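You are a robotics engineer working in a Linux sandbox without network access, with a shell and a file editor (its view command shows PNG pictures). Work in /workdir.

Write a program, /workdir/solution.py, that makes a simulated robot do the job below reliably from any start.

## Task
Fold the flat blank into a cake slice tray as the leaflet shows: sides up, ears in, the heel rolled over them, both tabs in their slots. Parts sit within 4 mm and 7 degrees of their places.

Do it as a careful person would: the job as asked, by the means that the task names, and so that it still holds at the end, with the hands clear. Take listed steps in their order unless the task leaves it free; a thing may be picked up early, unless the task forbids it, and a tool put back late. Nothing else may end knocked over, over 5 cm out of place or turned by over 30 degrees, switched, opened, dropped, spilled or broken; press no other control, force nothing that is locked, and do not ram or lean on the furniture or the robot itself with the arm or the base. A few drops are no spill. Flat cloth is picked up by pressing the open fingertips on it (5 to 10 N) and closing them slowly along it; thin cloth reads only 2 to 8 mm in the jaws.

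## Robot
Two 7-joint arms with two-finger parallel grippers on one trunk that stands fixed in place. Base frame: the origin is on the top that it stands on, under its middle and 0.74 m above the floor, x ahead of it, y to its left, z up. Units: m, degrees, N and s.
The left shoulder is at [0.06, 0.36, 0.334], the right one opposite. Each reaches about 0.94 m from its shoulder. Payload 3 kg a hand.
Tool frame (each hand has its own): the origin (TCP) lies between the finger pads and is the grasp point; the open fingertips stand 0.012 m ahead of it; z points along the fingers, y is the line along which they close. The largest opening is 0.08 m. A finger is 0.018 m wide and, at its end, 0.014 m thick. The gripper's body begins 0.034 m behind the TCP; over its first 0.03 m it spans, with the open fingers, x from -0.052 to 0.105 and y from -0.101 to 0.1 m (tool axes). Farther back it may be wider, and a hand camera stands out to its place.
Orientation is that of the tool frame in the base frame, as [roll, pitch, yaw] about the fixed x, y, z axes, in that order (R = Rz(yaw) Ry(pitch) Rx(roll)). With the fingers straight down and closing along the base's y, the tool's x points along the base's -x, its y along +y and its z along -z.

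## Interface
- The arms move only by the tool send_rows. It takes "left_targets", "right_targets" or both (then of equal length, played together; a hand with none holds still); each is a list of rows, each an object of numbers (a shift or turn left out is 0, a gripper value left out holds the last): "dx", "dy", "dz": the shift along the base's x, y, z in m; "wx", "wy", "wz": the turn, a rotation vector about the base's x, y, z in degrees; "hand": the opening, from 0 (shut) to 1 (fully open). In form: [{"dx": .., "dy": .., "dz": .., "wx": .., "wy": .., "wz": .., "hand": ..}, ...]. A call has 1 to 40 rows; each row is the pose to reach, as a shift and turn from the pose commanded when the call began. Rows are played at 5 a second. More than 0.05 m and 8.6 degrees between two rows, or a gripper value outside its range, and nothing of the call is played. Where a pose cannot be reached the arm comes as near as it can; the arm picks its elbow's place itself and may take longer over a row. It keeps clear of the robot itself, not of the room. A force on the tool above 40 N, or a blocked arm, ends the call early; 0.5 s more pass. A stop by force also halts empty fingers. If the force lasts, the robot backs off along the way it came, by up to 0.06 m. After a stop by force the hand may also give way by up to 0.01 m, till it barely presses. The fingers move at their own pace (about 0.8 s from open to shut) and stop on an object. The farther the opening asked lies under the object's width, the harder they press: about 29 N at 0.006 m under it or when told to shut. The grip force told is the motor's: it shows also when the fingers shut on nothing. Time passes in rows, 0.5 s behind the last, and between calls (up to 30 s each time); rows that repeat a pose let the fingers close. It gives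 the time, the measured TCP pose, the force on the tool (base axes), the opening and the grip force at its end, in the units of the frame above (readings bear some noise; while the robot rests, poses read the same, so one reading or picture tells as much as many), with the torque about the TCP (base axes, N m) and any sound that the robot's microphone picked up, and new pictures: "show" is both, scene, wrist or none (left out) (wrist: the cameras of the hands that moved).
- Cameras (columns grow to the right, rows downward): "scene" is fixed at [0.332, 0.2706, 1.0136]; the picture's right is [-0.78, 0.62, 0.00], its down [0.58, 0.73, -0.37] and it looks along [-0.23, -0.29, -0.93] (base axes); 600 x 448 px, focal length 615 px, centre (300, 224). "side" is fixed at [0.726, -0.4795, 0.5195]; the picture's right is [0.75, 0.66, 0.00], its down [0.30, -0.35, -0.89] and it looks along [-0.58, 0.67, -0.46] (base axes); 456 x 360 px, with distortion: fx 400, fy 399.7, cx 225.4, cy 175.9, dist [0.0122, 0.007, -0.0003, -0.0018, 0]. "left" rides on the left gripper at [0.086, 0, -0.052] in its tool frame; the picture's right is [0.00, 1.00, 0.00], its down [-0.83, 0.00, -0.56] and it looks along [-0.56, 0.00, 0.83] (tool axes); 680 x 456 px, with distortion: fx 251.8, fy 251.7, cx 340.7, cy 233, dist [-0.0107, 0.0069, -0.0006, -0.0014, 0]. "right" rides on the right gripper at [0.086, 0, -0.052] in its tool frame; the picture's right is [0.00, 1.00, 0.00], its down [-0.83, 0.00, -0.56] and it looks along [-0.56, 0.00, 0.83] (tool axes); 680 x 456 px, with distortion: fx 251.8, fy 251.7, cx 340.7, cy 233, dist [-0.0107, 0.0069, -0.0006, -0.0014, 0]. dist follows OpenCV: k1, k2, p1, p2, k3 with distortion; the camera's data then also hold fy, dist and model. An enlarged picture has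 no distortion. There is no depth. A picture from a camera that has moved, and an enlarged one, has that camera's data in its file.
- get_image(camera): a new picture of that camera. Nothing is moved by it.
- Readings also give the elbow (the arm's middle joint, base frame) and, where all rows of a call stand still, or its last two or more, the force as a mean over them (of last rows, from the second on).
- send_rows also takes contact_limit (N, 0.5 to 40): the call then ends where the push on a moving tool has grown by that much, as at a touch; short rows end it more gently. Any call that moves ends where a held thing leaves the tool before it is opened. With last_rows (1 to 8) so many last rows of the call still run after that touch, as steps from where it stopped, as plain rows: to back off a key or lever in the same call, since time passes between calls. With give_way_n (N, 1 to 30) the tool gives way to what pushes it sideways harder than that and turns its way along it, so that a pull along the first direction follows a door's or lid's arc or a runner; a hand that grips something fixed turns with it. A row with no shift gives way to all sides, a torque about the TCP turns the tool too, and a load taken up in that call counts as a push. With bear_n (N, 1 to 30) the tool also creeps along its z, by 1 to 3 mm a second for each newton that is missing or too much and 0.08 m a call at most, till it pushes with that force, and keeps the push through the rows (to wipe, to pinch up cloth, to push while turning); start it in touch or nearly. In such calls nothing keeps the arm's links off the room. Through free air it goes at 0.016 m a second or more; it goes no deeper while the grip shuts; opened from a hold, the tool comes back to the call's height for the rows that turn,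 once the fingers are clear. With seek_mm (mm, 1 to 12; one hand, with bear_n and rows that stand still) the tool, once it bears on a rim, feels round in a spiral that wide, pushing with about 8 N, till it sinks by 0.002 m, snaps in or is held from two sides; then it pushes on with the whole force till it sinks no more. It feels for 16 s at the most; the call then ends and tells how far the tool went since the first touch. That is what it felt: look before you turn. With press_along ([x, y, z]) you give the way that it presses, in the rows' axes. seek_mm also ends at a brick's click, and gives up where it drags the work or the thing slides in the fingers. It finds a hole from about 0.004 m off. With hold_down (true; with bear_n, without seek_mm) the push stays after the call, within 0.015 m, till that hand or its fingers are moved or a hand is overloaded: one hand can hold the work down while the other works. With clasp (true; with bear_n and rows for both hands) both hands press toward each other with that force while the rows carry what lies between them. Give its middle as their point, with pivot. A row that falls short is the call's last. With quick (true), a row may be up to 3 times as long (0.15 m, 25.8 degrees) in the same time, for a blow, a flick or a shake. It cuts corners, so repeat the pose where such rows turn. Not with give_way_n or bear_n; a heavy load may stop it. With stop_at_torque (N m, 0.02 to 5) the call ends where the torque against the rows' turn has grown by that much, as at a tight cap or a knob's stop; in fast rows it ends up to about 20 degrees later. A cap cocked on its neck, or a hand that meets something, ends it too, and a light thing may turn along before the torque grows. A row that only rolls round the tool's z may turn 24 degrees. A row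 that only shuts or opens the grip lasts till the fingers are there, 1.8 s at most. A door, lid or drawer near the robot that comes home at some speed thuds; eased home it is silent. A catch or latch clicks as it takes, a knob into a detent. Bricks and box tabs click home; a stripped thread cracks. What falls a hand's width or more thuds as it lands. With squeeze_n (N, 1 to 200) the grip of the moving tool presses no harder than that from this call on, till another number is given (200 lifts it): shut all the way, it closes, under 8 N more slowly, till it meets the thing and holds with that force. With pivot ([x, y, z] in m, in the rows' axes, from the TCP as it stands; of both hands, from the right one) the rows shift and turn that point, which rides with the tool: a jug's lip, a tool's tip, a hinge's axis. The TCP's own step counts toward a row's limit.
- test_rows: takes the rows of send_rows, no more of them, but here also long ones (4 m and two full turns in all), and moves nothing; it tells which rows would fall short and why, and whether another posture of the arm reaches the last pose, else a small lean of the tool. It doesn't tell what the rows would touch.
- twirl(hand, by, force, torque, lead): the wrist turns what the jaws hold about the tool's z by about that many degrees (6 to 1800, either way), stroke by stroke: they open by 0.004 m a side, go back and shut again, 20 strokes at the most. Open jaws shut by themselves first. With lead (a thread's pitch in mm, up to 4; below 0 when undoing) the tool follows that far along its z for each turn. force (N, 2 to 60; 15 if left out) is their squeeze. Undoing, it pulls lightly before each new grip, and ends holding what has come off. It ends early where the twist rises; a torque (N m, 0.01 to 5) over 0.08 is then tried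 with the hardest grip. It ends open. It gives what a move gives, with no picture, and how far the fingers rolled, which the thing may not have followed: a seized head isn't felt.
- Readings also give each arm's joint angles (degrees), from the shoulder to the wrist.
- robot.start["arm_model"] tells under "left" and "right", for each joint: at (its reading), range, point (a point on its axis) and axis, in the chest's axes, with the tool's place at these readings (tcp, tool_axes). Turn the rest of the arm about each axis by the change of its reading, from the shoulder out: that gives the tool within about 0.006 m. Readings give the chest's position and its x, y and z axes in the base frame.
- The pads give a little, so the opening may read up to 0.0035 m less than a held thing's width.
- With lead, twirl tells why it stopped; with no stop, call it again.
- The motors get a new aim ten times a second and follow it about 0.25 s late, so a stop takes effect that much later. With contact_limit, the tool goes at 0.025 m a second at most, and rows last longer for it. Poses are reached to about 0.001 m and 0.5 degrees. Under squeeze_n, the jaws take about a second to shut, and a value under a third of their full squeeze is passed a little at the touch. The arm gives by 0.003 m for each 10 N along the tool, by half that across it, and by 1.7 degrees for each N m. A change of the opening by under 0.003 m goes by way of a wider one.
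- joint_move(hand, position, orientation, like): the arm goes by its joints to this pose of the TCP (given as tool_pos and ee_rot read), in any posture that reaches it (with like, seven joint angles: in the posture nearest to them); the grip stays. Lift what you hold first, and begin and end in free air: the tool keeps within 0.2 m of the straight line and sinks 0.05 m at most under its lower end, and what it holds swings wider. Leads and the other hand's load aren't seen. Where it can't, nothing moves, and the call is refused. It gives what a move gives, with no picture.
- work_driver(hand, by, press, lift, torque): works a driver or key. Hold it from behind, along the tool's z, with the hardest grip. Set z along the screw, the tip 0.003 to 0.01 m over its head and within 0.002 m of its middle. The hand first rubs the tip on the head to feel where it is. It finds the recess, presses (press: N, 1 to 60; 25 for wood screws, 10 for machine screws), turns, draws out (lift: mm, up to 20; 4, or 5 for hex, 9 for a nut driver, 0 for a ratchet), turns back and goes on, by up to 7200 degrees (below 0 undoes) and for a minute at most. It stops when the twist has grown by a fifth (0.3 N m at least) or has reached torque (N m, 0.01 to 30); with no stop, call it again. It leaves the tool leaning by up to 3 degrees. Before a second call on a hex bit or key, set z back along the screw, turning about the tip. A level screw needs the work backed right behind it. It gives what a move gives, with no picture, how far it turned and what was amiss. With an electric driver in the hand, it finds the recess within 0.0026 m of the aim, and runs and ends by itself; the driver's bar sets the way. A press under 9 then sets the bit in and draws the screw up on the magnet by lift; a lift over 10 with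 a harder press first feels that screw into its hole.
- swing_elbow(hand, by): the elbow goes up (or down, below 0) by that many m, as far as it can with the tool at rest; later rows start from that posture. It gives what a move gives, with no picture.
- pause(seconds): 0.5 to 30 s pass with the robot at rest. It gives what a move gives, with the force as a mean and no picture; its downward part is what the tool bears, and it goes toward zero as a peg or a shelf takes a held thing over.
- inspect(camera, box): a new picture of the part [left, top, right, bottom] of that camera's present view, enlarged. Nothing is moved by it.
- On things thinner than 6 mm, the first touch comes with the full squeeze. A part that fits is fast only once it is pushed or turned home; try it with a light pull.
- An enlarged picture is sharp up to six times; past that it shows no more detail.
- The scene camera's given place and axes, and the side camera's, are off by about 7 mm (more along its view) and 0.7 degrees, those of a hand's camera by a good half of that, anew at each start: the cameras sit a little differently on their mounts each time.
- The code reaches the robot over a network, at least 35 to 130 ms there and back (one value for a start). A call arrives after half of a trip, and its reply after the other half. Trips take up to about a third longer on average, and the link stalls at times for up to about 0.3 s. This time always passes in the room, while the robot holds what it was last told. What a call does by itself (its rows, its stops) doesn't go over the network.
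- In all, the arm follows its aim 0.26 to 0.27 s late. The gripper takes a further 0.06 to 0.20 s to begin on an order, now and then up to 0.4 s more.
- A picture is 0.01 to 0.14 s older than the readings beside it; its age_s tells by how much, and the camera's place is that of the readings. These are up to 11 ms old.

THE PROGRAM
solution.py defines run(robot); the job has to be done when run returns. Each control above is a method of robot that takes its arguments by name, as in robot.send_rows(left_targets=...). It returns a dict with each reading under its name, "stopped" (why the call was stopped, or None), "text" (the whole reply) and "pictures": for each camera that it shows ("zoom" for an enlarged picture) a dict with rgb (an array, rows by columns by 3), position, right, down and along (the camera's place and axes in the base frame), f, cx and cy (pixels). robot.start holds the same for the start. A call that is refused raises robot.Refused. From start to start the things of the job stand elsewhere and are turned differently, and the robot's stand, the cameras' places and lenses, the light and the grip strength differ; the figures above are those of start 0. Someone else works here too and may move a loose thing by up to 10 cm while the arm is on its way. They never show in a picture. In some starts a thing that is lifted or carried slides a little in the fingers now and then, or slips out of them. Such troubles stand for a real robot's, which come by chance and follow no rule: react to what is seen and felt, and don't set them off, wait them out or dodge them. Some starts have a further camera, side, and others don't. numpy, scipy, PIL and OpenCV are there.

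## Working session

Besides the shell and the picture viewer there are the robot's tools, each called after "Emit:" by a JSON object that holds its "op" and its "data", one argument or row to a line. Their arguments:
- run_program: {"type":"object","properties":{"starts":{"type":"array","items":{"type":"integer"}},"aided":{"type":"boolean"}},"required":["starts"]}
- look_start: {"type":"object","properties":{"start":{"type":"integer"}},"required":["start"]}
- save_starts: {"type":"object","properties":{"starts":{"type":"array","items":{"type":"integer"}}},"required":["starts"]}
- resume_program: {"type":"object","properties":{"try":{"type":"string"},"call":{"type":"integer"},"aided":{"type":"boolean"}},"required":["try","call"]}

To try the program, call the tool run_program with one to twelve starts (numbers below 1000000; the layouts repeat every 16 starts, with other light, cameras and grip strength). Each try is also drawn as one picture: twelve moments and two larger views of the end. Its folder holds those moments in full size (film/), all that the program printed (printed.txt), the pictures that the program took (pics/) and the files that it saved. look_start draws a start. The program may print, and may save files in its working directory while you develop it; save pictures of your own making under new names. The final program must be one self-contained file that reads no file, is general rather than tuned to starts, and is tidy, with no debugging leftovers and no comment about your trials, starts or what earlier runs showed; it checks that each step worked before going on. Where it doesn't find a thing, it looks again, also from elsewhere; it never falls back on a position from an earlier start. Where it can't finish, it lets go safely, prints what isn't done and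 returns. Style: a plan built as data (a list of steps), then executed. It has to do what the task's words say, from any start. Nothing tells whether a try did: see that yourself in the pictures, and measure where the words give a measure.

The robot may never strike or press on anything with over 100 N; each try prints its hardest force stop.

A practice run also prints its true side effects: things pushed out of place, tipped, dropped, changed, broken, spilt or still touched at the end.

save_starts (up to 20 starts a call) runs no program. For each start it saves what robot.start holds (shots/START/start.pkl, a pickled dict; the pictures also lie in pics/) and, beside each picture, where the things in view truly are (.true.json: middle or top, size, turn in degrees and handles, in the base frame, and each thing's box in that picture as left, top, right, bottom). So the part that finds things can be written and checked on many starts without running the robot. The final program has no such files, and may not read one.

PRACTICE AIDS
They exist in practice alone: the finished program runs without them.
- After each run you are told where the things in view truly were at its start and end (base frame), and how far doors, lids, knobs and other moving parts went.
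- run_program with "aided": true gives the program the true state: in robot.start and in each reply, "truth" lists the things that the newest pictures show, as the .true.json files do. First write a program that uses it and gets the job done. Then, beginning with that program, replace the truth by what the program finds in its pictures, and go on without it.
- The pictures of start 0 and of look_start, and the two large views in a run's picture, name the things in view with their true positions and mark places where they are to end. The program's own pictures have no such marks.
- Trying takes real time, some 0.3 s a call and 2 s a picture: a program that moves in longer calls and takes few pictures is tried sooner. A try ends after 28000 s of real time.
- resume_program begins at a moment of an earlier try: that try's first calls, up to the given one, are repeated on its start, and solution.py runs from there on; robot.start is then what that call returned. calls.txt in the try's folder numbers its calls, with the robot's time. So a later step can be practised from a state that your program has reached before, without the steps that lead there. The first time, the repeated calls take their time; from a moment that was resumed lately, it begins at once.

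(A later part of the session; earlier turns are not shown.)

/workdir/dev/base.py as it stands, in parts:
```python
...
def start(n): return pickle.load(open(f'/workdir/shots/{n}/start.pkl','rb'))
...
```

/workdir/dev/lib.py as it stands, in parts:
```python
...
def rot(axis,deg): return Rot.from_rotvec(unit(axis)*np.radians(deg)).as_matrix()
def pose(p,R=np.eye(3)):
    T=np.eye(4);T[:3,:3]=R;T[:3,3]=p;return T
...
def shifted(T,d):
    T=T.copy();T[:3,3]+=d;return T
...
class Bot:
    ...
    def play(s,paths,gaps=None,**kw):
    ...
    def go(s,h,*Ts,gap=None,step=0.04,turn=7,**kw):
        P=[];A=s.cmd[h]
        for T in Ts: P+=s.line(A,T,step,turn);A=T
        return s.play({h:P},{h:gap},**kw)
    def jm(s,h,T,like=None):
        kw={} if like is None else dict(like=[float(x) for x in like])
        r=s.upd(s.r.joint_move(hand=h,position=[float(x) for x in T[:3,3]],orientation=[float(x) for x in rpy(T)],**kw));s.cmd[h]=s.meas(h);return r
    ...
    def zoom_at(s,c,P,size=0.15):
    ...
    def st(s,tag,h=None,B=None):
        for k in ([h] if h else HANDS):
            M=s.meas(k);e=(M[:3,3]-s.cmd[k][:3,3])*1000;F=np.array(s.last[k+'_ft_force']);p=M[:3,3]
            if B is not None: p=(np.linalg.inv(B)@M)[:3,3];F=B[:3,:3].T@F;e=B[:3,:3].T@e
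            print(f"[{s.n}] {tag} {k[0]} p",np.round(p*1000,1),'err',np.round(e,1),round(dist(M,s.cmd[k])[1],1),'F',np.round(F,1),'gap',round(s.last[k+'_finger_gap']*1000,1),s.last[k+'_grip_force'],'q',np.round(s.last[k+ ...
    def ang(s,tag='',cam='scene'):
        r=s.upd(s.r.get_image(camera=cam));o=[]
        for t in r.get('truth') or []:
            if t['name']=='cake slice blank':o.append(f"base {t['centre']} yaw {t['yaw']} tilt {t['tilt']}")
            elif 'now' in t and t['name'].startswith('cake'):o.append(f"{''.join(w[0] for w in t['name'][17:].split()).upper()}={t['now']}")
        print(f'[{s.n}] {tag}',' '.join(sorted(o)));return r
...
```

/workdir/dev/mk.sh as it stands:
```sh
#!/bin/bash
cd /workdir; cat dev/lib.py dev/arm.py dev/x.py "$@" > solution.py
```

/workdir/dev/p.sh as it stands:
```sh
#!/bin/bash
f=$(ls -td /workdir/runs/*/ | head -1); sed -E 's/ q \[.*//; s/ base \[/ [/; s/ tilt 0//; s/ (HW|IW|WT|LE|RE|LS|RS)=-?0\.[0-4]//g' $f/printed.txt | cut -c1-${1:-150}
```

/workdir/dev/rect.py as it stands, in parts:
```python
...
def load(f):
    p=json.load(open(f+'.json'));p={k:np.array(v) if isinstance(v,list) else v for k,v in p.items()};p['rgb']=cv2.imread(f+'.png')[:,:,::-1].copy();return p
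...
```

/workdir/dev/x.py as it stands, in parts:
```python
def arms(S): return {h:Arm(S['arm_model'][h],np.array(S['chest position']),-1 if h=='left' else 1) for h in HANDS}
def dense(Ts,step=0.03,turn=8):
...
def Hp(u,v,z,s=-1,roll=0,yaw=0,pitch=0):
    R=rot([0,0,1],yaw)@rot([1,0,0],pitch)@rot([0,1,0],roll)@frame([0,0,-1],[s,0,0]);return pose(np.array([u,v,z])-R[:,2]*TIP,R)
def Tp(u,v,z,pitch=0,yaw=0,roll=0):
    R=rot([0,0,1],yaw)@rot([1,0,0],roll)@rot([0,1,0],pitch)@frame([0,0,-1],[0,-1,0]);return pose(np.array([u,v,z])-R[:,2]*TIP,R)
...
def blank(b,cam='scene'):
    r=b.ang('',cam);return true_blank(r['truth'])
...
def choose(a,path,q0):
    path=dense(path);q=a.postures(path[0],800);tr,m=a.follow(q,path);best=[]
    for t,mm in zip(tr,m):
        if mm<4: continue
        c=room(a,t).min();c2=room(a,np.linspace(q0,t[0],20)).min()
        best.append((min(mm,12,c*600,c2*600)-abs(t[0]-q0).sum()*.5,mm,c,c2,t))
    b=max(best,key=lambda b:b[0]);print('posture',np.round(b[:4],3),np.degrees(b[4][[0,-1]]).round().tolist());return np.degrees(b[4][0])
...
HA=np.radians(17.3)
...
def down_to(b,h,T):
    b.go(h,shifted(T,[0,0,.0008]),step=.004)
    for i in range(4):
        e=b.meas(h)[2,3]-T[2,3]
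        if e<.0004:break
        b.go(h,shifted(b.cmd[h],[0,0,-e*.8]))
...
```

View /workdir/start0/pics/000_scene.png

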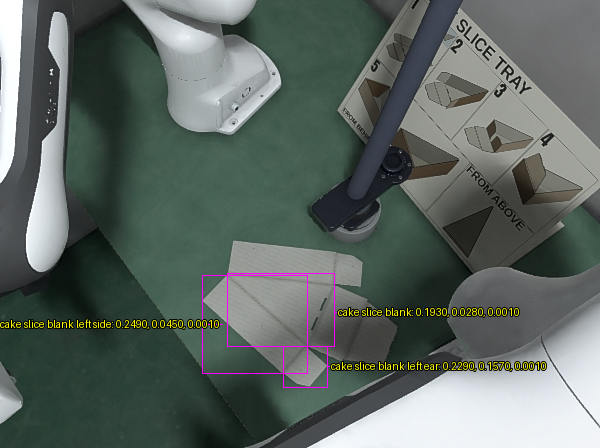

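```bash
cd /workdir; ls runs/023*; cat runs/023*/printed.txt | cut -c1-200 | head -70; ls runs/023*/*.py runs/024*/*.py; cat dev/e8.py
```

```text
calls.txt
film
film.png
pics
printed.txt
solution.py
[2] press r p [-6.2 -0.2 14. ] err [ 0.7 -0.2  6.3] 0.4 F [-1.3 -4.8 21.2] gap 80.0 0.1 q [ -8  48  61 155 -94  40  19]
[5]  HW=-0.0 IW=-0.0 LE=0.0 LS=0.1 RE=0.0 RS=0.0 WT=0.3 base [0.219, 0.008, 0.001] yaw -60.0 tilt 0
[8] T l p [-0.  78.  12.5] err [ 0.3 -0.9 -0.7] 0.3 F [-0.1  1.4  0.5] gap 0.1 31.5 q [  50   18   -6  167  -20   -5 -103]
[9] touch l p [-0.3 75.3 12.4] err [0. 0. 0.] 0.0 F [1.6 4.3 1.3] gap 0.1 30.8 q [  50   18   -5  166  -20   -4 -103]
[10] lift l p [-0.1 75.  16.1] err [0. 0. 0.] 0.0 F [-0.3  3.6  0.2] gap 0.1 31.5 q [  50   17   -5  166  -20   -4 -103]
[11]  HW=-0.0 IW=-0.0 LE=0.0 LS=3.6 RE=0.0 RS=0.0 WT=0.3 base [0.219, 0.007, 0.001] yaw -61.0 tilt 0
[12] lift l p [-0.  73.7 24.2] err [0. 0. 0.] 0.0 F [ 2.6  4.3 -0.6] gap 0.1 31.7 q [  48   15   -3  167  -21   -2 -103]
[13]  HW=-0.0 IW=-0.0 LE=0.0 LS=11.3 RE=0.0 RS=0.0 WT=0.3 base [0.219, 0.007, 0.001] yaw -61.0 tilt 0
[14] lift l p [-0.2 69.5 37.1] err [0. 0. 0.] 0.0 F [ 1.6  2.5 -0.3] gap 0.1 31.9 q [  44   12    2  167  -20    1 -103]
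[15]  HW=-0.0 IW=-0.0 LE=0.0 LS=23.6 RE=0.0 RS=0.0 WT=0.3 base [0.22, 0.007, 0.001] yaw -61.0 tilt 0
r 0.060825661914973676 24.165057584392887
[16] arc l p [ 0.5 53.5 55.7] err [0.5 1.2 1.3] 0.2 F [-0.7  9.6  7.1] gap 0.1 31.7 q [  36    8   12  166  -14    6 -107]
[17]  HW=-0.0 IW=-0.0 LE=0.0 LS=46.5 RE=0.0 RS=0.1 WT=0.3 base [0.22, 0.006, 0.001] yaw -61.0 tilt 0
[18] arc l p [-0.4 30.2 62.4] err [-0.4 -0.8 -0.3] 0.2 F [ 1.   1.  -0.2] gap 0.1 31.6 q [  36    8   14  163  -12    9 -106]
[19]  HW=-0.0 IW=-0.0 LE=0.0 LS=74.3 RE=0.0 RS=0.1 WT=0.3 base [0.22, 0.006, 0.001] yaw -61.0 tilt 0
[20] arc l p [-0.6 13.4 62.5] err [-0.6  1.2  0.3] 0.3 F [-1.   4.4  3.6] gap 0.1 31.6 q [  37   10   14  160  -12   10 -105]
[21]  HW=-0.0 IW=-0.0 LE=0.0 LS=90.6 RE=0.0 RS=0.1 WT=0.3 base [0.22, 0.006, 0.001] yaw -61.0 tilt 0
[24]  HW=-0.0 IW=-0.0 LE=0.0 LS=44.3 RE=0.0 RS=0.1 WT=0.3 base [0.22, 0.006, 0.001] yaw -61.0 tilt 0
[26]  HW=-0.0 IW=-0.0 LE=0.0 LS=44.3 RE=0.0 RS=0.1 WT=0.3 base [0.22, 0.006, 0.001] yaw -61.0 tilt 0
[32] T l p [ 0.8 78.4 13.5] err [1.1 1.  0.3] 0.1 F [-0.4 -0.8 -0.4] gap 0.1 31.7 q [ 41  28  10 139 -20  14 -65]
[33] touch l p [-0.1 73.4 13.9] err [0. 0. 0.] 0.0 F [-2.9  3.7 -0.2] gap 0.1 31.6 q [ 41  27   9 141 -20  13 -65]
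[34] lift l p [-0.5 72.3 17.7] err [0. 0. 0.] 0.0 F [-1.4  3.2  0.3] gap 0.1 31.5 q [ 41  27  10 141 -20  13 -65]
[35]  HW=-0.0 IW=-0.0 LE=0.0 LS=44.3 RE=0.0 RS=4.5 WT=0.3 base [0.218, 0.008, 0.001] yaw -60.0 tilt 0
[36] lift l p [-0.5 70.7 25.1] err [0. 0. 0.] 0.0 F [-2.9  4.9 -0.2] gap 0.1 31.5 q [ 40  25  10 142 -20  14 -65]
[37]  HW=-0.0 IW=-0.0 LE=0.0 LS=44.3 RE=0.0 RS=11.9 WT=0.3 base [0.218, 0.008, 0.001] yaw -60.0 tilt 0
[38] lift l p [ 0.5 67.2 37.2] err [0. 0. 0.] 0.0 F [-0.5  3.   0.4] gap 0.1 31.5 q [ 39  23  12 143 -18  15 -66]
[39]  HW=-0.0 IW=-0.0 LE=0.0 LS=44.3 RE=0.0 RS=22.9 WT=0.3 base [0.218, 0.008, 0.001] yaw -60.0 tilt 0
r 0.0587911656214492 25.16547303114472
[40] arc l p [ 0.  50.7 54.5] err [ 0.  -0.3  0.6] 0.2 F [ 0.6 -0.8  0.1] gap 0.1 31.5 q [ 36  18  15 147 -16  16 -68]
[41]  HW=-0.0 IW=-0.0 LE=0.0 LS=44.3 RE=0.0 RS=12.3 WT=0.3 base [0.218, 0.009, 0.001] yaw -60.0 tilt 0
[42] arc l p [ 0.3 29.8 62. ] err [ 0.3 -0.8 -0.2] 0.2 F [0.2 0.4 0.2] gap 0.1 31.2 q [ 36  15  16 151 -15  15 -68]
[43]  HW=-0.0 IW=-0.0 LE=0.0 LS=44.3 RE=0.0 RS=12.3 WT=0.3 base [0.218, 0.009, 0.001] yaw -60.0 tilt 0
[44] arc l p [ 0.1 12.1 62.4] err [ 0.1 -0.2  0.2] 0.2 F [ 0.1 -1.   0.4] gap 0.1 32.5 q [ 36  13  16 154 -15  14 -68]
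[45]  HW=-0.0 IW=-0.0 LE=0.0 LS=44.3 RE=0.0 RS=12.3 WT=0.3 base [0.218, 0.009, 0.001] yaw -60.0 tilt 0
[48]  HW=-0.0 IW=-0.0 LE=0.0 LS=44.3 RE=0.0 RS=12.3 WT=0.3 base [0.218, 0.009, 0.001] yaw -60.0 tilt 0
runs/023_start12/solution.py
runs/024_start12/solution.py
def run(robot):
    b=Bot(robot);H,T='right','left'
    G=pose([.28,.035,0],rot([0,0,1],70))
    def where(c='right'):
        r=b.upd(robot.get_image(camera=c));return true_blank(r['truth'])
    b.go(H,shifted(b.cmd[H],[0,0,.01]))
    B=where();b.go(H,B@Hp(.02,0,.02,yaw=90));b.st('',H)
    for i in range(3):
        b.go(H,B@Hp(.005,0,.008,yaw=90));b.go(H,B@Hp(.005,0,.0012,yaw=90),step=.002)
        b.go(H,G@Hp(.005,0,.0012,yaw=90),step=.003,turn=1.2,bear_n=12)
        b.go(H,shifted(b.cmd[H],[0,0,.01]));B=where();D=np.linalg.inv(G)@B;print('left over',D[:2,3],rpy(D)[2])
        if dist(B,G)[0]<.01 and dist(B,G)[1]<4:break
    b.go(H,B@Hp(.02,0,.02));b.st('',H)
    b.go(T,B@Tp(.215,0,.02));b.st('T',T)
    B=blank(b,'left');print(B.tolist())
    b.zoom_at('left',B@[.13,0,0,1],.25)
```

```bash
cd /workdir; ls runs/*/pics | grep -c zoom; ls runs/002*/pics runs/003*/pics; cat runs/014*/calls.txt | head; head -c 1500 runs/014*/printed.txt
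```

```text
90
runs/002_start14/pics:
000_left.json
000_left.png
000_right.json
000_right.png
000_scene.json
000_scene.png
000_side.json
000_side.png
001_zoom.json
001_zoom.png
002_zoom.json
002_zoom.png
003_zoom.json
003_zoom.png
004_zoom.json
004_zoom.png
005_zoom.json
005_zoom.png
006_zoom.json
006_zoom.png

runs/003_start10/pics:
000_left.json
000_left.png
000_right.json
000_right.png
000_scene.json
000_scene.png
000_side.json
000_side.png
003_right.json
003_right.png
004_zoom.json
004_zoom.png
005_zoom.json
005_zoom.png
006_zoom.json
006_zoom.png
007_zoom.json
007_zoom.png
008_zoom.json
008_zoom.png
009_zoom.json
009_zoom.png
011_zoom.json
011_zoom.png
012_zoom.json
012_zoom.png
013_zoom.json
013_zoom.png
1 2.0 s send_rows
2 6.2 s joint_move
3 11.3 s joint_move
4 12.9 s send_rows
5 14.3 s send_rows
6 17.8 s send_rows
7 17.9 s get_image
8 19.2 s send_rows
9 20.9 s send_rows
10 20.9 s get_image
[2] T l p [375.8 298.2 212.4] err [0. 0. 0.] 0.0 F [0.1 0.1 0.2] gap 80.1 0.1 q [ 14 -30  -3 168  -2  42 -97]
posture [ 9.206 12.384  0.026  0.026] [[-41.0, 52.0, 108.0, 153.0, -57.0, 64.0, -9.0], [-8.0, 49.0, 59.0, 137.0, -76.0, 42.0, -49.0]]
[3] H r p [194.6  -6.2 212.4] err [0. 0. 0.] 0.0 F [ 0.3 -0.9 -0.4] gap 80.1 0.0 q [-41  51 108 153 -56  63  -9]
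[5] press r p [195.9  -6.3  14.4] err [1.  0.  1.7] 0.4 F [ 0.5 -1.6  6.5] gap 80.0 0.1 q [-10  51  61 148 -89  42   7]
   ! 6 stopped in row 15 (right hand): the force on the tool passed its limit at 40 N (the readings are from after the stop); the commanded pose is now the measured one []
[6] drag r p [271.8  64.   14.4] err [0. 0. 0.] 0.0 F [ 0.4 -0.5  1.2] gap 80.1 0.1 q [ -5  56  60 132 -80  47 -35]
[7]  HW=0.1 IW=-0.0 LE=0.5 LS=0.0 RE=0.0 RS=0.1 WT=0.0 base [0.248, 0.042, 0.001] yaw -54.0 tilt 0
[9] T l p [353.2 236.5  32.7] err [-0.3 -0.5  0.5] 0.2 F [-0.1  0.2 -1.2] gap 80.1 0.1 q [ 22  13   0 168  -2   0 -86]
[10]  HW=0.1 IW=-0.0 LE=0.5 LS=-0.0 RE=0.0 RS=0.1 WT=0.0 base [0.248, 0.042, 0.001] yaw -54.0 tilt 0
[[ 0.809  -0.5878  0.      0.1772]
 [ 0.5878  0.809   0.     -0.0094]
 [ 0.      0.      1.      0.    ]
 [ 0.      0.      0.      1.    ]]
```

```bash
cd /workdir; sed -n '/^def run/,$p' runs/023*/solution.py; python3 dev/m.py 002 3 500 zoom
```

```text
def run(robot):
    b=Bot(robot);H,T='right','left'
    B=pose([.1425,-.0354,0],rot([0,0,1],29))
    b.go(H,B@Hp(-.007,0,.01));b.go(H,B@Hp(-.007,0,-.0045,roll=.5),step=.002);b.st('press',H,B)
    b.go(T,B@Tp(.21,0,.15),gap=0)
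    for k in(1,-1):
        n=np.array([np.sin(HA),k*np.cos(HA),0]);a=np.array([-np.cos(HA),k*np.sin(HA),0]);O=np.array([.175,0,0])+a*.02
        P=lambda r,z:B@Tp(*(O+n*(r+.014)+[0,0,z]),yaw=-k*17.3)
        S=B@pose(O,np.column_stack([np.cross(n,[0,0,1]),n,[0,0,1]]))
        b.go(T,P(.075,.08),P(.064,.006));b.ang('','left')
        off=hover(b,T,P(.064,.0005));b.st('T',T,S)
        kw=dict(bear_n=5,press_along=[float(x) for x in -B[:3,:3]@n])
        b.play({T:[b.cmd[T]]*8},**kw);b.st('touch',T,S)
        for dz in(.004,.008,.012):
            b.go(T,shifted(b.cmd[T],[0,0,dz]),step=.001,**kw);b.st('lift',T,S);b.ang('','left')
        p=(np.linalg.inv(S)@b.meas(T))[:3,3];y,z=p[1]-.014,p[2]-TIP;r=np.hypot(y,z);t0=np.arctan2(z,y);print('r',r,np.degrees(t0))
        ts=np.linspace(t0,np.radians(92),24)[1:];rs=np.linspace(r,.05,24)[1:]
        for i in(0,8,16):
            b.play({T:[P(r*np.cos(t),r*np.sin(t)) for r,t in zip(rs[i:i+8],ts[i:i+8])]});b.st('arc',T,S);b.ang('','left')
        b.zoom_at('left',B@[.13,0,0.03,1],.25)
        b.go(T,P(.06,.05),P(.06,.08));b.ang('','left')
/workdir/runs/002_start14 ['001_zoom.png', '002_zoom.png', '003_zoom.png', '004_zoom.png', '005_zoom.png', '006_zoom.png']
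```

View /workdir/view/a.png

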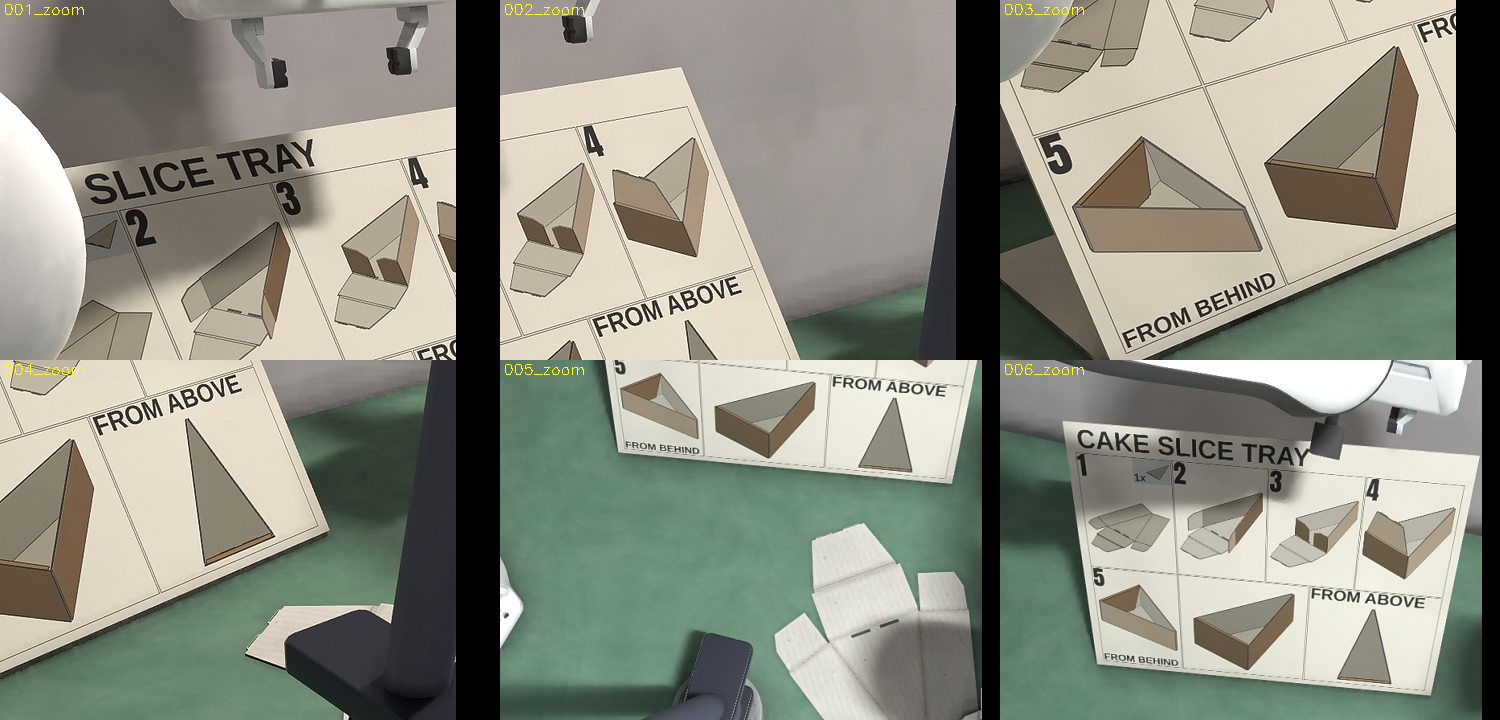

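```bash
cd /workdir; cat > dev/e10.py <<'EOF'
def run(robot):
    b=Bot(robot);H,T='right','left'
    B=pose([.1425,-.0354,0],rot([0,0,1],29))
    b.go(T,B@Tp(.21,0,.15),gap=0)
    for k in(1,-1):
        b.go(H,B@Hp(-.01,-k*.018,.008));b.go(H,B@Hp(-.01,-k*.018,-.0055,roll=.5),step=.002);b.st('press',H,B)
        n=np.array([np.sin(HA),k*np.cos(HA),0]);a=np.array([-np.cos(HA),k*np.sin(HA),0]);O=np.array([.175,0,0])+a*.02
        P=lambda r,z:B@Tp(*(O+n*(r+.014)+[0,0,z]),yaw=-k*17.3)
        S=B@pose(O,np.column_stack([np.cross(n,[0,0,1]),n,[0,0,1]]))
        N=B[:3,:3]@n
        b.go(T,P(.07,.08),P(.065,.006));down_to(b,T,P(.065,.0005));b.st('down',T,S)
        kw=dict(bear_n=5,press_along=[float(x) for x in -N])
        b.play({T:[b.cmd[T]]*8},**kw);b.st('touch',T,S)
        ts=np.radians(np.linspace(0,42,41))
        for i in range(0,40,20):
            C=b.cmd[T];t0=ts[i]
            b.play({T:[shifted(C,N*.06*(np.cos(t)-np.cos(t0))+[0,0,.06*(np.sin(t)-np.sin(t0))]) for t in ts[i+1:i+21]]},**kw);b.st('lift',T,S);b.ang('','left')
        b.go(T,P(.034,.043),P(.02,.046),P(0,.046),step=.004);b.st('arc',T,S);b.ang('','left')
        b.go(T,P(-.016,.044),step=.004);b.st('arc',T,S);b.ang('','left')
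        b.go(T,P(.04,.046),P(.04,.08),step=.01);b.ang('','left')
        b.go(H,shifted(b.cmd[H],[0,0,.012]))
    b.go(H,B@Hp(-.02,0,.008));b.go(H,B@Hp(-.02,0,-.002,roll=.5),step=.002)
    b.go(T,B@Tp(.21,0,.08),B@Tp(.21,0,.018),gap=.08);b.go(T,B@Tp(.155,0,.018),step=.008);b.st('in',T,B);b.ang('','left')
    b.zoom_at('left',B@[.13,0,0.03,1],.2)
    for g in(.05,.036,.03,.026,.022):
        b.play({T:[b.cmd[T]]*3},{T:g});b.st('close',T,B);b.ang('','left')
    b.zoom_at('left',B@[.13,0,0.03,1],.2)
EOF
dev/mk.sh dev/e10.py
```

```text
(no output)
```

Emit:
{"op": "resume_program", "data": {
  "try": "014_start12",
  "call": 3,
  "aided": true
}}

```text
start 12: the program ran to its end; ended at 86 s after 52 calls; force stops 0; side effects: slice is still touched; slice roll is still touched; slice inner is still touched; slice right side is still touched; slice left side is still touched; picture: runs/025_start12/film.png
truly, at the start (base frame, m): cake slice blank middle [0.219, 0.007, 0.001], turned -61.0 degrees; leaflet middle [0.525, -0.005, 0.133], turned -90.0 degrees
truly, at the end (base frame, m): cake slice blank middle [0.219, 0.009, 0.001], turned -60.0 degrees; cake slice blank heel wall middle [0.117, -0.05, 0.001], turned to -0.0 degrees (shut 90.0, open 0.0); cake slice blank wall top middle [0.089, -0.066, 0.001], turned to -0.0 degrees (shut 90.0, open 0.0); cake slice blank left ear middle [0.095, 0.009, 0.03], turned to 0.0 degrees (shut 107.0, open 0.0); cake slice blank right ear middle [0.158, -0.099, 0.03], turned to 0.0 degrees (shut 107.0, open 0.0); cake slice blank right side middle [0.235, -0.016, 0.031], turned to 89.0 degrees (shut 90.0, open 0.0); cake slice blank left side middle [0.206, 0.033, 0.031], turned to 93.0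 degrees (shut 90.0, open 0.0); cake slice blank inner wall middle [0.063, -0.081, 0.001], turned to 0.1 degrees (shut 90.0, open 0.0); leaflet middle [0.525, -0.005, 0.133], turned -90.0 degrees
truly, parts that move: cake slice blank left side turns from 90 (shut) to 0 (open) degrees: -0 at the start, -0 to 113 on the way, 93 at the end; cake slice blank right side turns from 90 (shut) to 0 (open) degrees: -0 at the start, -0 to 112.1 on the way, 89 at the end; cake slice blank left ear turns from 107 (shut) to 0 (open) degrees: -0 at the start, -0 to -0 on the way, 0 at the end; cake slice blank heel wall turns from 90 (shut) to 0 (open) degrees: -0 at the start, -0 to -0 on the way, -0 at the end; cake slice blank right ear turns from 107 (shut) to 0 (open) degrees: -0 at the start, -0 to -0 on the way, 0 at the end; cake slice blank wall top turns from 90 (shut) to 0 (open) degrees: -0 at the start, -0 to 0.4 on the way, -0 at the end; cake slice blank inner wall turns from 90 (shut) to 0 (open) degrees: -0 at the start, -0 to 0.1 on the way, 0.1 at the end
] gap 0.0 31.8 q [ 38  28  12 139 -22  14 -64]
[24] touch l p [-0.1 73.4 13. ] err [0. 0. 0.] 0.0 F [-1.   4.1  0.4] gap 0.0 31.6 q [ 38  28  11 140 -23  13 -63]
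[25] lift l p [-0.3 68.5 34.8] err [0. 0. 0.] 0.0 F [-3.1  4.  -1. ] gap 0.0 30.8 q [ 36  24  14 142 -21  15 -64]
[26]  HW=-0.0 IW=-0.0 LE=0.0 LS=55.5 RE=0.0 RS=22.1 WT=0.4 base [0.219, 0.008, 0.001] yaw -60.0 tilt 0
[27] lift l p [ 0.5 56.8 53.5] err [0. 0. 0.] 0.0 F [-0.6  3.3  1. ] gap 0.0 32.0 q [ 34  19  16 146 -19  16 -66]
[28]  HW=-0.0 IW=-0.0 LE=0.0 LS=55.5 RE=0.0 RS=43.7 WT=0.4 base [0.219, 0.008, 0.001] yaw -60.0 tilt 0
[29] arc l p [ 0.4 12.1 57.1] err [ 0.4 -1.9 -1.1] 0.2 F [1.4 1.3 0.3] gap 0.0 31.7 q [ 34  15  17 153 -20  13 -64]
[30]  HW=-0.0 IW=-0.0 LE=0.0 LS=55.5 RE=0.0 RS=91.8 WT=0.4 base [0.219, 0.009, 0.001] yaw -60.0 tilt 0
[31] arc l p [ 0.  -3.8 55.6] err [ 0.  -1.8 -0.6] 0.3 F [-0.4  0.9 -0.3] gap 0.0 32.2 q [ 35  13  17 156 -20  12 -63]
[32]  HW=-0.0 IW=-0.0 LE=0.0 LS=55.5 RE=0.0 RS=111.9 WT=0.4 base [0.219, 0.009, 0.001] yaw -60.0 tilt 0
[34]  HW=-0.0 IW=-0.0 LE=0.0 LS=55.5 RE=0.0 RS=55.2 WT=0.4 base [0.219, 0.009, 0.001] yaw -60.0 tilt 0
[39] in l p [154.1   1.7  29.1] err [-0.9  1.7 -1.1] 0.6 F [-0.6  0.4  0.5] gap 79.7 0.0 q [ 38  19  12 154 -29   8 -73]
[40]  HW=-0.0 IW=0.1 LE=0.0 LS=55.5 RE=0.0 RS=55.1 WT=-0.0 base [0.219, 0.008, 0.001] yaw -60.0 tilt 0
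[42] close l p [154.2   1.6  29.1] err [-0.8  1.6 -1.1] 0.4 F [ 0.3  0.6 -0.2] gap 49.8 0.4 q [ 37  19  12 155 -29   8 -73]
[43]  HW=-0.0 IW=0.1 LE=0.0 LS=70.9 RE=0.0 RS=69.7 WT=-0.0 base [0.219, 0.008, 0.001] yaw -60.0 tilt 0
[44] close l p [154.2   1.5  29.1] err [-0.8  1.5 -1.1] 0.3 F [-0.6  0.9  0.2] gap 35.9 0.2 q [ 37  19  12 155 -29   8 -73]
[45]  HW=-0.0 IW=0.1 LE=0.0 LS=81.5 RE=0.0 RS=80.0 WT=-0.0 base [0.219, 0.009, 0.001] yaw -60.0 tilt 0
[46] close l p [154.3   1.6  29.1] err [-0.7  1.6 -1.1] 0.3 F [ 1.5  0.6 -0.2] gap 30.2 0.9 q [ 37  19  12 155 -29   8 -73]
[47]  HW=-0.0 IW=0.1 LE=0.0 LS=85.8 RE=0.0 RS=84.4 WT=-0.0 base [0.219, 0.009, 0.001] yaw -60.0 tilt 0
[48] close l p [154.3   1.7  29.1] err [-0.7  1.7 -1.1] 0.4 F [-0.1 -0.5 -0.7] gap 25.1 1.0 q [ 37  19  12 155 -29   8 -73]
[49]  HW=-0.0 IW=0.1 LE=0.0 LS=90.1 RE=0.0 RS=88.8 WT=-0.0 base [0.219, 0.009, 0.001] yaw -60.0 tilt 0
[50] close l p [153.8   1.7  29.1] err [-1.2  1.7 -1.1] 0.5 F [ 0.9 -0.2 -0.2] gap 23.3 9.8 q [ 37  19  12 155 -29   8 -73]
[51]  HW=-0.0 IW=0.1 LE=0.0 LS=93.0 RE=0.0 RS=89.0 WT=-0.0 base [0.219, 0.009, 0.001] yaw -60.0 tilt 0
```

```bash
cd /workdir
python3 - <<'EOF'
import pickle
S=pickle.load(open('/workdir/shots/12/start.pkl','rb'))
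open('/workdir/dev/model12.py','w').write('S12='+repr({'arm_model':S['arm_model'],'chest position':list(S['chest position'])})+'\n')
EOF
tail -8 runs/025*/calls.txt
cat > dev/e11.py <<'EOF'
def ear_path(k,phis,rho=.03,z=.042):
    out=[]
    for f in phis:
        t=np.radians(162.7+f);d=np.array([np.cos(t),np.sin(t)]);n=np.array([-d[1],d[0]])
        c=np.array([0,.056])+rho*d-(np.abs(n)@[.006,.008]+.002)*n
        out.append(Hp(c[0]-.047,k*c[1],z))
    return out
def run(robot):
    b=Bot(robot);H,T='right','left';A=arms(S12)
    B=blank(b,'left');G=pose([.28,.035,0],rot([0,0,1],70))
    b.go(H,shifted(b.cmd[H],[0,0,.1]))
    b.play({T:[b.cmd[T]]*6},{T:0},squeeze_n=8);b.st('grip',T,B);B=blank(b,'left')
    M=np.linalg.inv(B)@b.cmd[T]
    b.go(T,G@M,step=.015,turn=3);b.st('carried',T,G);B=blank(b,'left');print(np.linalg.inv(G)@B)
    keys=[G@Hp(*k) for k in((-.05,0,.12),(-.075,.085,.04),(-.02,.02,.04),(-.075,-.085,.04),(-.02,-.02,.04),(-.145,0,.03),(-.145,0,0),(-.1,0,.08),(-.03,0,.09),(0,0,.065),(.003,0,.016))]
    q=choose(A[H],keys,np.radians(b.last[H+'_joint angles']))
    b.jm(H,keys[0],q);b.st('H',H,B)
    for k in(1,-1):
        P=[B@p for p in ear_path(k,np.arange(-15,166,6))]
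        b.go(H,shifted(P[0],[0,0,.035]),P[0]);b.st('ear',H,B)
        b.play({H:P[:20]});b.st('ear',H,B);b.ang('','right')
        b.play({H:P[20:]});b.st('ear',H,B);b.ang('','right')
        b.play({H:P[:14:-2]});b.go(H,shifted(b.cmd[H],[0,0,.035]));b.ang('','right')
    b.zoom_at('left',B@[.03,0,0.03,1],.2)
    b.zoom_at('scene',B@[.03,0,0.03,1],.3)
EOF
dev/mk.sh dev/model12.py dev/e11.py
```

```text
48 81.1 s get_image
49 82.5 s send_rows
50 82.6 s get_image
51 84.5 s send_rows
52 84.6 s get_image
53 86.0 s send_rows
54 86.1 s get_image
55 86.2 s inspect
```

Emit:
{"op": "resume_program", "data": {
  "try": "025_start12",
  "call": 48,
  "aided": true
}}

```text
start 12: the program ran to its end; ended at 118 s after 26 calls; force stops 0; side effects: slice right side is still touched; slice left side is still touched; picture: runs/026_start12/film.png
truly, at the start (base frame, m): cake slice blank middle [0.219, 0.007, 0.001], turned -61.0 degrees; leaflet middle [0.525, -0.005, 0.133], turned -90.0 degrees
truly, at the end (base frame, m): cake slice blank middle [0.318, 0.11, 0.002], turned -11.0 degrees; cake slice blank right side middle [0.346, 0.106, 0.033], turned to 89.0 degrees (shut 90.0, open 0.0); cake slice blank left side middle [0.291, 0.116, 0.032], turned to 92.9 degrees (shut 90.0, open 0.0); cake slice blank wall top middle [0.29, -0.037, 0.002], turned to -0.1 degrees (shut 90.0, open 0.0); cake slice blank inner wall middle [0.285, -0.067, 0.002], turned to 0.1 degrees (shut 90.0, open 0.0); cake slice blank heel wall middle [0.296, -0.006, 0.002], turned to 0.0 degrees (shut 90.0, open 0.0); cake slice blank left ear middle [0.238, 0.016, 0.03], turned to 1.4 degrees (shut 107.0, open 0.0); cake slice blank right ear middle [0.361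, -0.006, 0.032], turned to -1.5 degrees (shut 107.0, open 0.0); leaflet middle [0.525, -0.005, 0.133], turned -90.0 degrees
truly, parts that move: cake slice blank left side turns from 90 (shut) to 0 (open) degrees: -0 at the start, -0 to 113 on the way, 92.9 at the end; cake slice blank right side turns from 90 (shut) to 0 (open) degrees: -0 at the start, -0 to 112.1 on the way, 89 at the end; cake slice blank left ear turns from 107 (shut) to 0 (open) degrees: -0 at the start, -0 to 2.8 on the way, 1.4 at the end; cake slice blank heel wall turns from 90 (shut) to 0 (open) degrees: -0 at the start, -0 to -0 on the way, 0 at the end; cake slice blank right ear turns from 107 (shut) to 0 (open) degrees: -0 at the start, -1.5 to -0 on the way, -1.5 at the end; cake slice blank wall top turns from 90 (shut) to 0 (open) degrees: -0 at the start, -0.1 to 0.4 on the way, -0.1 at the end; cake slice blank inner wall turns from 90 (shut) to 0 (open) degrees: -0 at the start, -0 to 0.1 on the way, 0.1 at the end
[1]  HW=-0.0 IW=0.1 LE=0.0 LS=81.5 RE=0.0 RS=80.0 WT=-0.0 base [0.219, 0.009, 0.001] yaw -60.0 tilt 0
[3] grip l p [153.3  -1.3  29. ] err [ 0.1 -0.  -0.1] 0.1 F [-0.4 -0.5  0.7] gap 23.7 11.2 q [ 37  19  12 155 -29   8 -73]
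[4]  HW=0.0 IW=0.1 LE=0.0 LS=91.3 RE=0.0 RS=90.4 WT=-0.1 base [0.22, 0.009, 0.001] yaw -60.0 tilt 0
[5] carried l p [153.8  -0.9  29.4] err [ 1.4 -0.1  0.3] 0.2 F [-0.7  0.4  0.9] gap 23.7 11.4 q [ 26  14   1 165 -22   1 -61]
[6]  HW=0.0 IW=0.1 LE=0.0 LS=91.5 RE=0.0 RS=90.2 WT=-0.1 base [0.31, 0.118, 0.002] yaw -21.0 tilt 1
[[ 0.9998  0.0175  0.      0.0008]
 [-0.0175  0.9998  0.      0.0017]
 [ 0.      0.      1.      0.    ]
 [ 0.      0.      0.      1.    ]]
posture [10.852 12.444  0.037  0.032] [[-35.0, 33.0, 87.0, 152.0, -55.0, 41.0, -62.0], [4.0, 38.0, 47.0, 138.0, -64.0, 30.0, -55.0]]
[7] H r p [-50.6  -3.  132.6] err [0. 0. 0.] 0.0 F [ 0.7  1.1 -0.6] gap 80.1 0.1 q [-36  32  87 152 -54  40 -63]
[8] ear r p [-66.4  84.6  54.2] err [-0.5  2.4 -0. ] 0.4 F [-0.   0.1  0.8] gap 80.1 0.0 q [ -2  32  60 152 -69  30 -38]
[9] ear r p [-61.1  28.   53.5] err [-0.8  0.4 -0.7] 0.4 F [-0.6 -0.3 -0.2] gap 80.1 0.0 q [ -8  32  59 151 -68  29 -47]
[10]  HW=0.0 IW=0.1 LE=2.8 LS=91.7 RE=0.0 RS=90.1 WT=-0.1 base [0.323, 0.112, 0.002] yaw -6.0 tilt 1
[11] ear r p [-28.2  30.   53.6] err [-0.2  0.2 -0.6] 0.4 F [-0.1  0.6  0.7] gap 80.1 0.0 q [ -4  35  58 145 -66  32 -48]
[12]  HW=0.0 IW=0.1 LE=1.5 LS=91.8 RE=0.0 RS=90.0 WT=-0.1 base [0.322, 0.111, 0.002] yaw -7.0 tilt 1
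[15]  HW=0.0 IW=0.1 LE=1.4 LS=93.0 RE=0.0 RS=89.0 WT=-0.1 base [0.318, 0.11, 0.002] yaw -11.0 tilt 1
[16] ear r p [-64.5 -81.4  53.8] err [ 1.4  0.8 -0.4] 0.4 F [ 0.2 -0.6  0.1] gap 80.1 0.0 q [-22  34  58 147 -67  31 -64]
[17] ear r p [-60.9 -27.3  54. ] err [-0.5  0.3 -0.2] 0.4 F [ 0.7 -0.3  0.2] gap 80.1 0.0 q [-16  33  59 149 -68  30 -55]
[18]  HW=-0.0 IW=0.1 LE=1.4 LS=92.9 RE=-1.5 RS=89.0 WT=-0.1 base [0.318, 0.11, 0.002] yaw -10.0 tilt 1
[19] ear r p [-28.2 -29.8  53.6] err [-0.2  0.  -0.6] 0.4 F [ 0.2 -0.   0. ] gap 80.1 0.0 q [-11  36  58 144 -66  33 -56]
[20]  HW=0.0 IW=0.1 LE=1.4 LS=92.9 RE=-1.5 RS=89.0 WT=-0.1 base [0.318, 0.11, 0.002] yaw -10.0 tilt 1
[23]  HW=0.0 IW=0.1 LE=1.4 LS=92.9 RE=-1.5 RS=89.0 WT=-0.1 base [0.318, 0.11, 0.002] yaw -11.0 tilt 1
```

```bash
cd /workdir; dev/p.sh 170; python3 dev/m.py last 4 400
```

```text
[1]  LS=81.5 RS=80.0 [0.219, 0.009, 0.001] yaw -60.0
[3] grip l p [153.3  -1.3  29. ] err [ 0.1 -0.  -0.1] 0.1 F [-0.4 -0.5  0.7] gap 23.7 11.2
[4]  LS=91.3 RS=90.4 [0.22, 0.009, 0.001] yaw -60.0
[5] carried l p [153.8  -0.9  29.4] err [ 1.4 -0.1  0.3] 0.2 F [-0.7  0.4  0.9] gap 23.7 11.4
[6]  LS=91.5 RS=90.2 [0.31, 0.118, 0.002] yaw -21.0 tilt 1
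[[ 0.9998  0.0175  0.      0.0008]
 [-0.0175  0.9998  0.      0.0017]
 [ 0.      0.      1.      0.    ]
 [ 0.      0.      0.      1.    ]]
posture [10.852 12.444  0.037  0.032] [[-35.0, 33.0, 87.0, 152.0, -55.0, 41.0, -62.0], [4.0, 38.0, 47.0, 138.0, -64.0, 30.0, -55.0]]
[7] H r p [-50.6  -3.  132.6] err [0. 0. 0.] 0.0 F [ 0.7  1.1 -0.6] gap 80.1 0.1
[8] ear r p [-66.4  84.6  54.2] err [-0.5  2.4 -0. ] 0.4 F [-0.   0.1  0.8] gap 80.1 0.0
[9] ear r p [-61.1  28.   53.5] err [-0.8  0.4 -0.7] 0.4 F [-0.6 -0.3 -0.2] gap 80.1 0.0
[10]  LE=2.8 LS=91.7 RS=90.1 [0.323, 0.112, 0.002] yaw -6.0 tilt 1
[11] ear r p [-28.2  30.   53.6] err [-0.2  0.2 -0.6] 0.4 F [-0.1  0.6  0.7] gap 80.1 0.0
[12]  LE=1.5 LS=91.8 RS=90.0 [0.322, 0.111, 0.002] yaw -7.0 tilt 1
[15]  LE=1.4 LS=93.0 RS=89.0 [0.318, 0.11, 0.002] yaw -11.0 tilt 1
[16] ear r p [-64.5 -81.4  53.8] err [ 1.4  0.8 -0.4] 0.4 F [ 0.2 -0.6  0.1] gap 80.1 0.0
[17] ear r p [-60.9 -27.3  54. ] err [-0.5  0.3 -0.2] 0.4 F [ 0.7 -0.3  0.2] gap 80.1 0.0
[18]  LE=1.4 LS=92.9 RE=-1.5 RS=89.0 [0.318, 0.11, 0.002] yaw -10.0 tilt 1
[19] ear r p [-28.2 -29.8  53.6] err [-0.2  0.  -0.6] 0.4 F [ 0.2 -0.   0. ] gap 80.1 0.0
[20]  LE=1.4 LS=92.9 RE=-1.5 RS=89.0 [0.318, 0.11, 0.002] yaw -10.0 tilt 1
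[23]  LE=1.4 LS=92.9 RE=-1.5 RS=89.0 [0.318, 0.11, 0.002] yaw -11.0 tilt 1
/workdir/runs/026_start12 ['061_left.png', '062_left.png', '066_left.png', '069_left.png', '074_right.png', '076_right.png', '080_right.png', '084_right.png', '086_right.png', '090_right.png', '091_zoom.png', '092_scene.png', '093_zoom.png']
```

View /workdir/view/a.png

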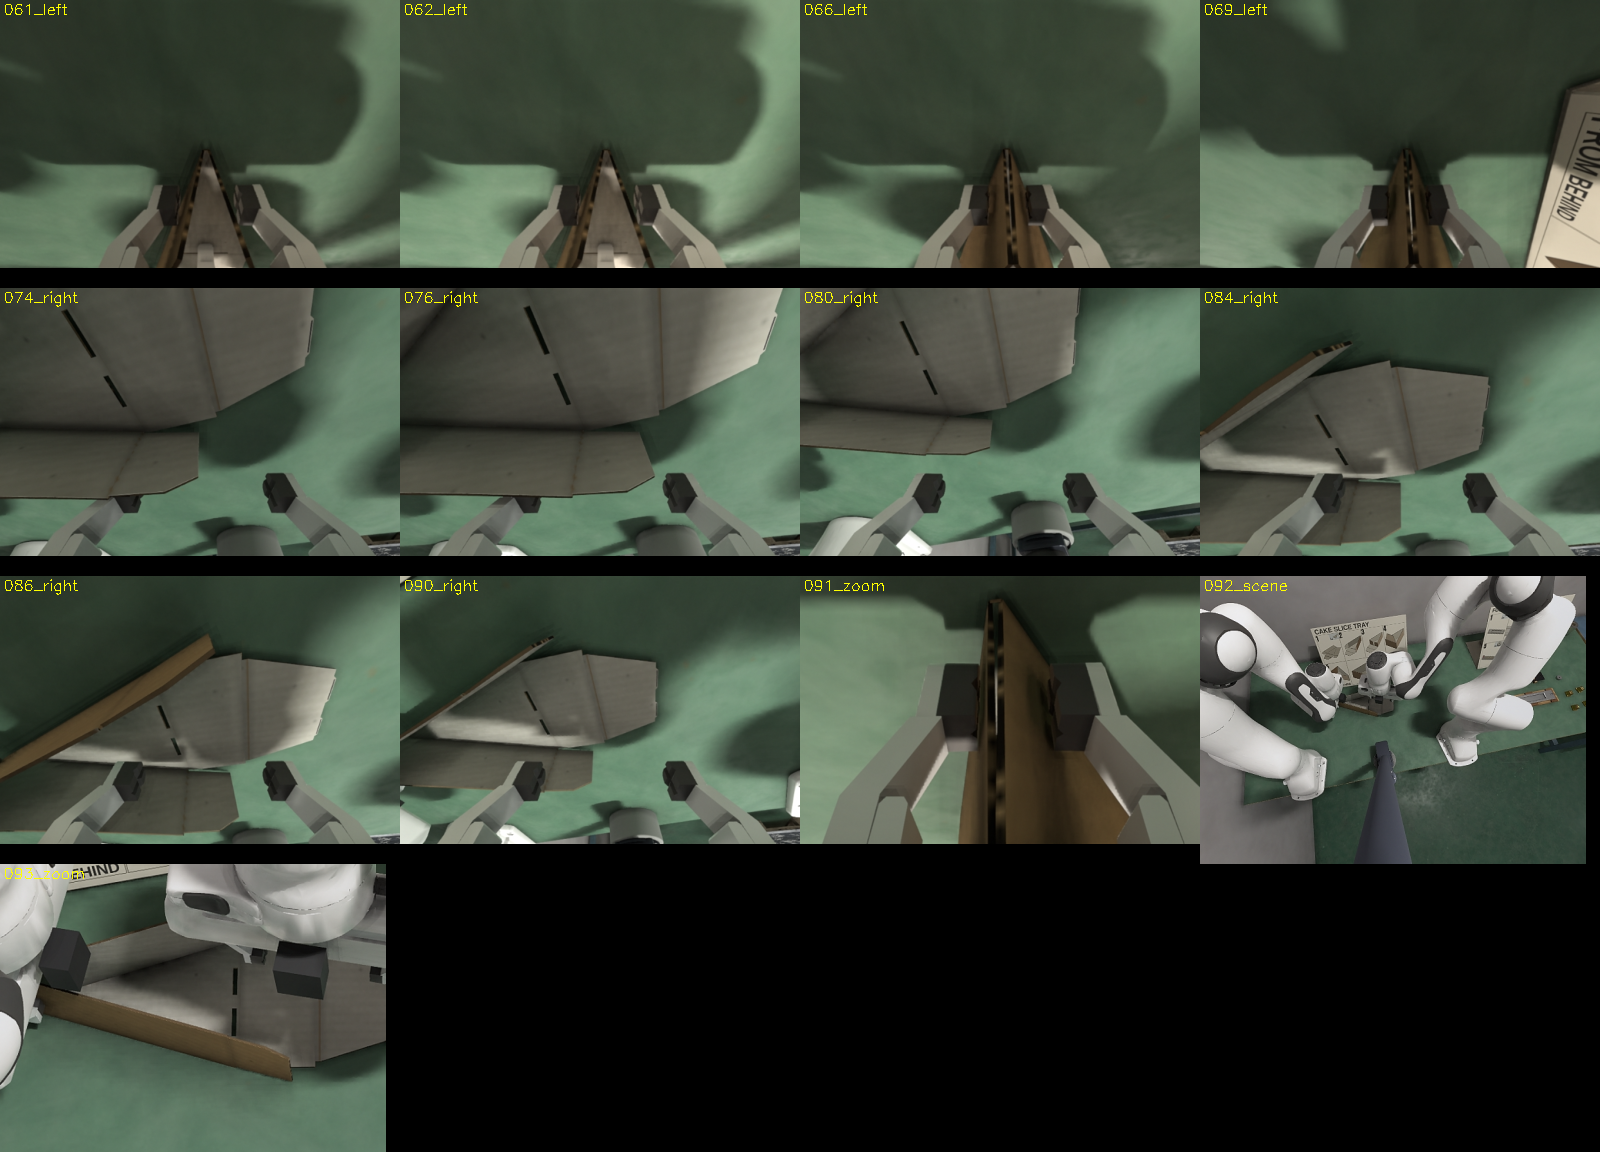

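```bash
cd /workdir; sed -n 48,60p runs/026*/calls.txt
cat >> dev/x.py <<'EOF'
def ear_path(k,phis,rho=.03,z=.042):
    out=[]
    for f in phis:
        t=np.radians(162.7+f);d=np.array([np.cos(t),np.sin(t)]);n=np.array([-d[1],d[0]])
        c=np.array([0,.056])+rho*d-(np.abs(n)@[.006,.008]+.002)*n
        out.append(Hp(c[0]-.047,k*c[1],z))
    return out
EOF
cat > dev/e12.py <<'EOF'
def run(robot):
    b=Bot(robot);H,T='right','left'
    B=blank(b,'left')
    b.play({T:[b.cmd[T]]*10},bear_n=15,hold_down=True);b.st('press',T,B);B=blank(b,'left')
    for k in(1,-1):
        P=[B@p for p in ear_path(k,np.arange(-15,166,6))]
        b.go(H,shifted(P[0],[0,0,.035]),P[0]);b.st('ear',H,B)
        b.play({H:P[:12]});b.st('ear',None,B);b.ang('','right')
        b.play({H:P[12:21]});b.st('ear',None,B);b.ang('','right')
        b.play({H:P[21:]});b.st('ear',None,B);b.ang('','right')
        b.play({H:P[:14:-2]});b.go(H,shifted(b.cmd[H],[0,0,.035]));b.ang('','right')
    b.zoom_at('scene',B@[.03,0,0.03,1],.3)
EOF
dev/mk.sh dev/e12.py
```

```text
48 81.1 s get_image
49 81.2 s get_image
50 83.8 s send_rows
51 86.7 s send_rows
52 86.8 s get_image
53 90.2 s send_rows
54 90.3 s get_image
55 93.0 s joint_move
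56 94.4 s send_rows
57 99.0 s send_rows
58 99.1 s get_image
59 101.9 s send_rows
60 102.0 s get_image
```

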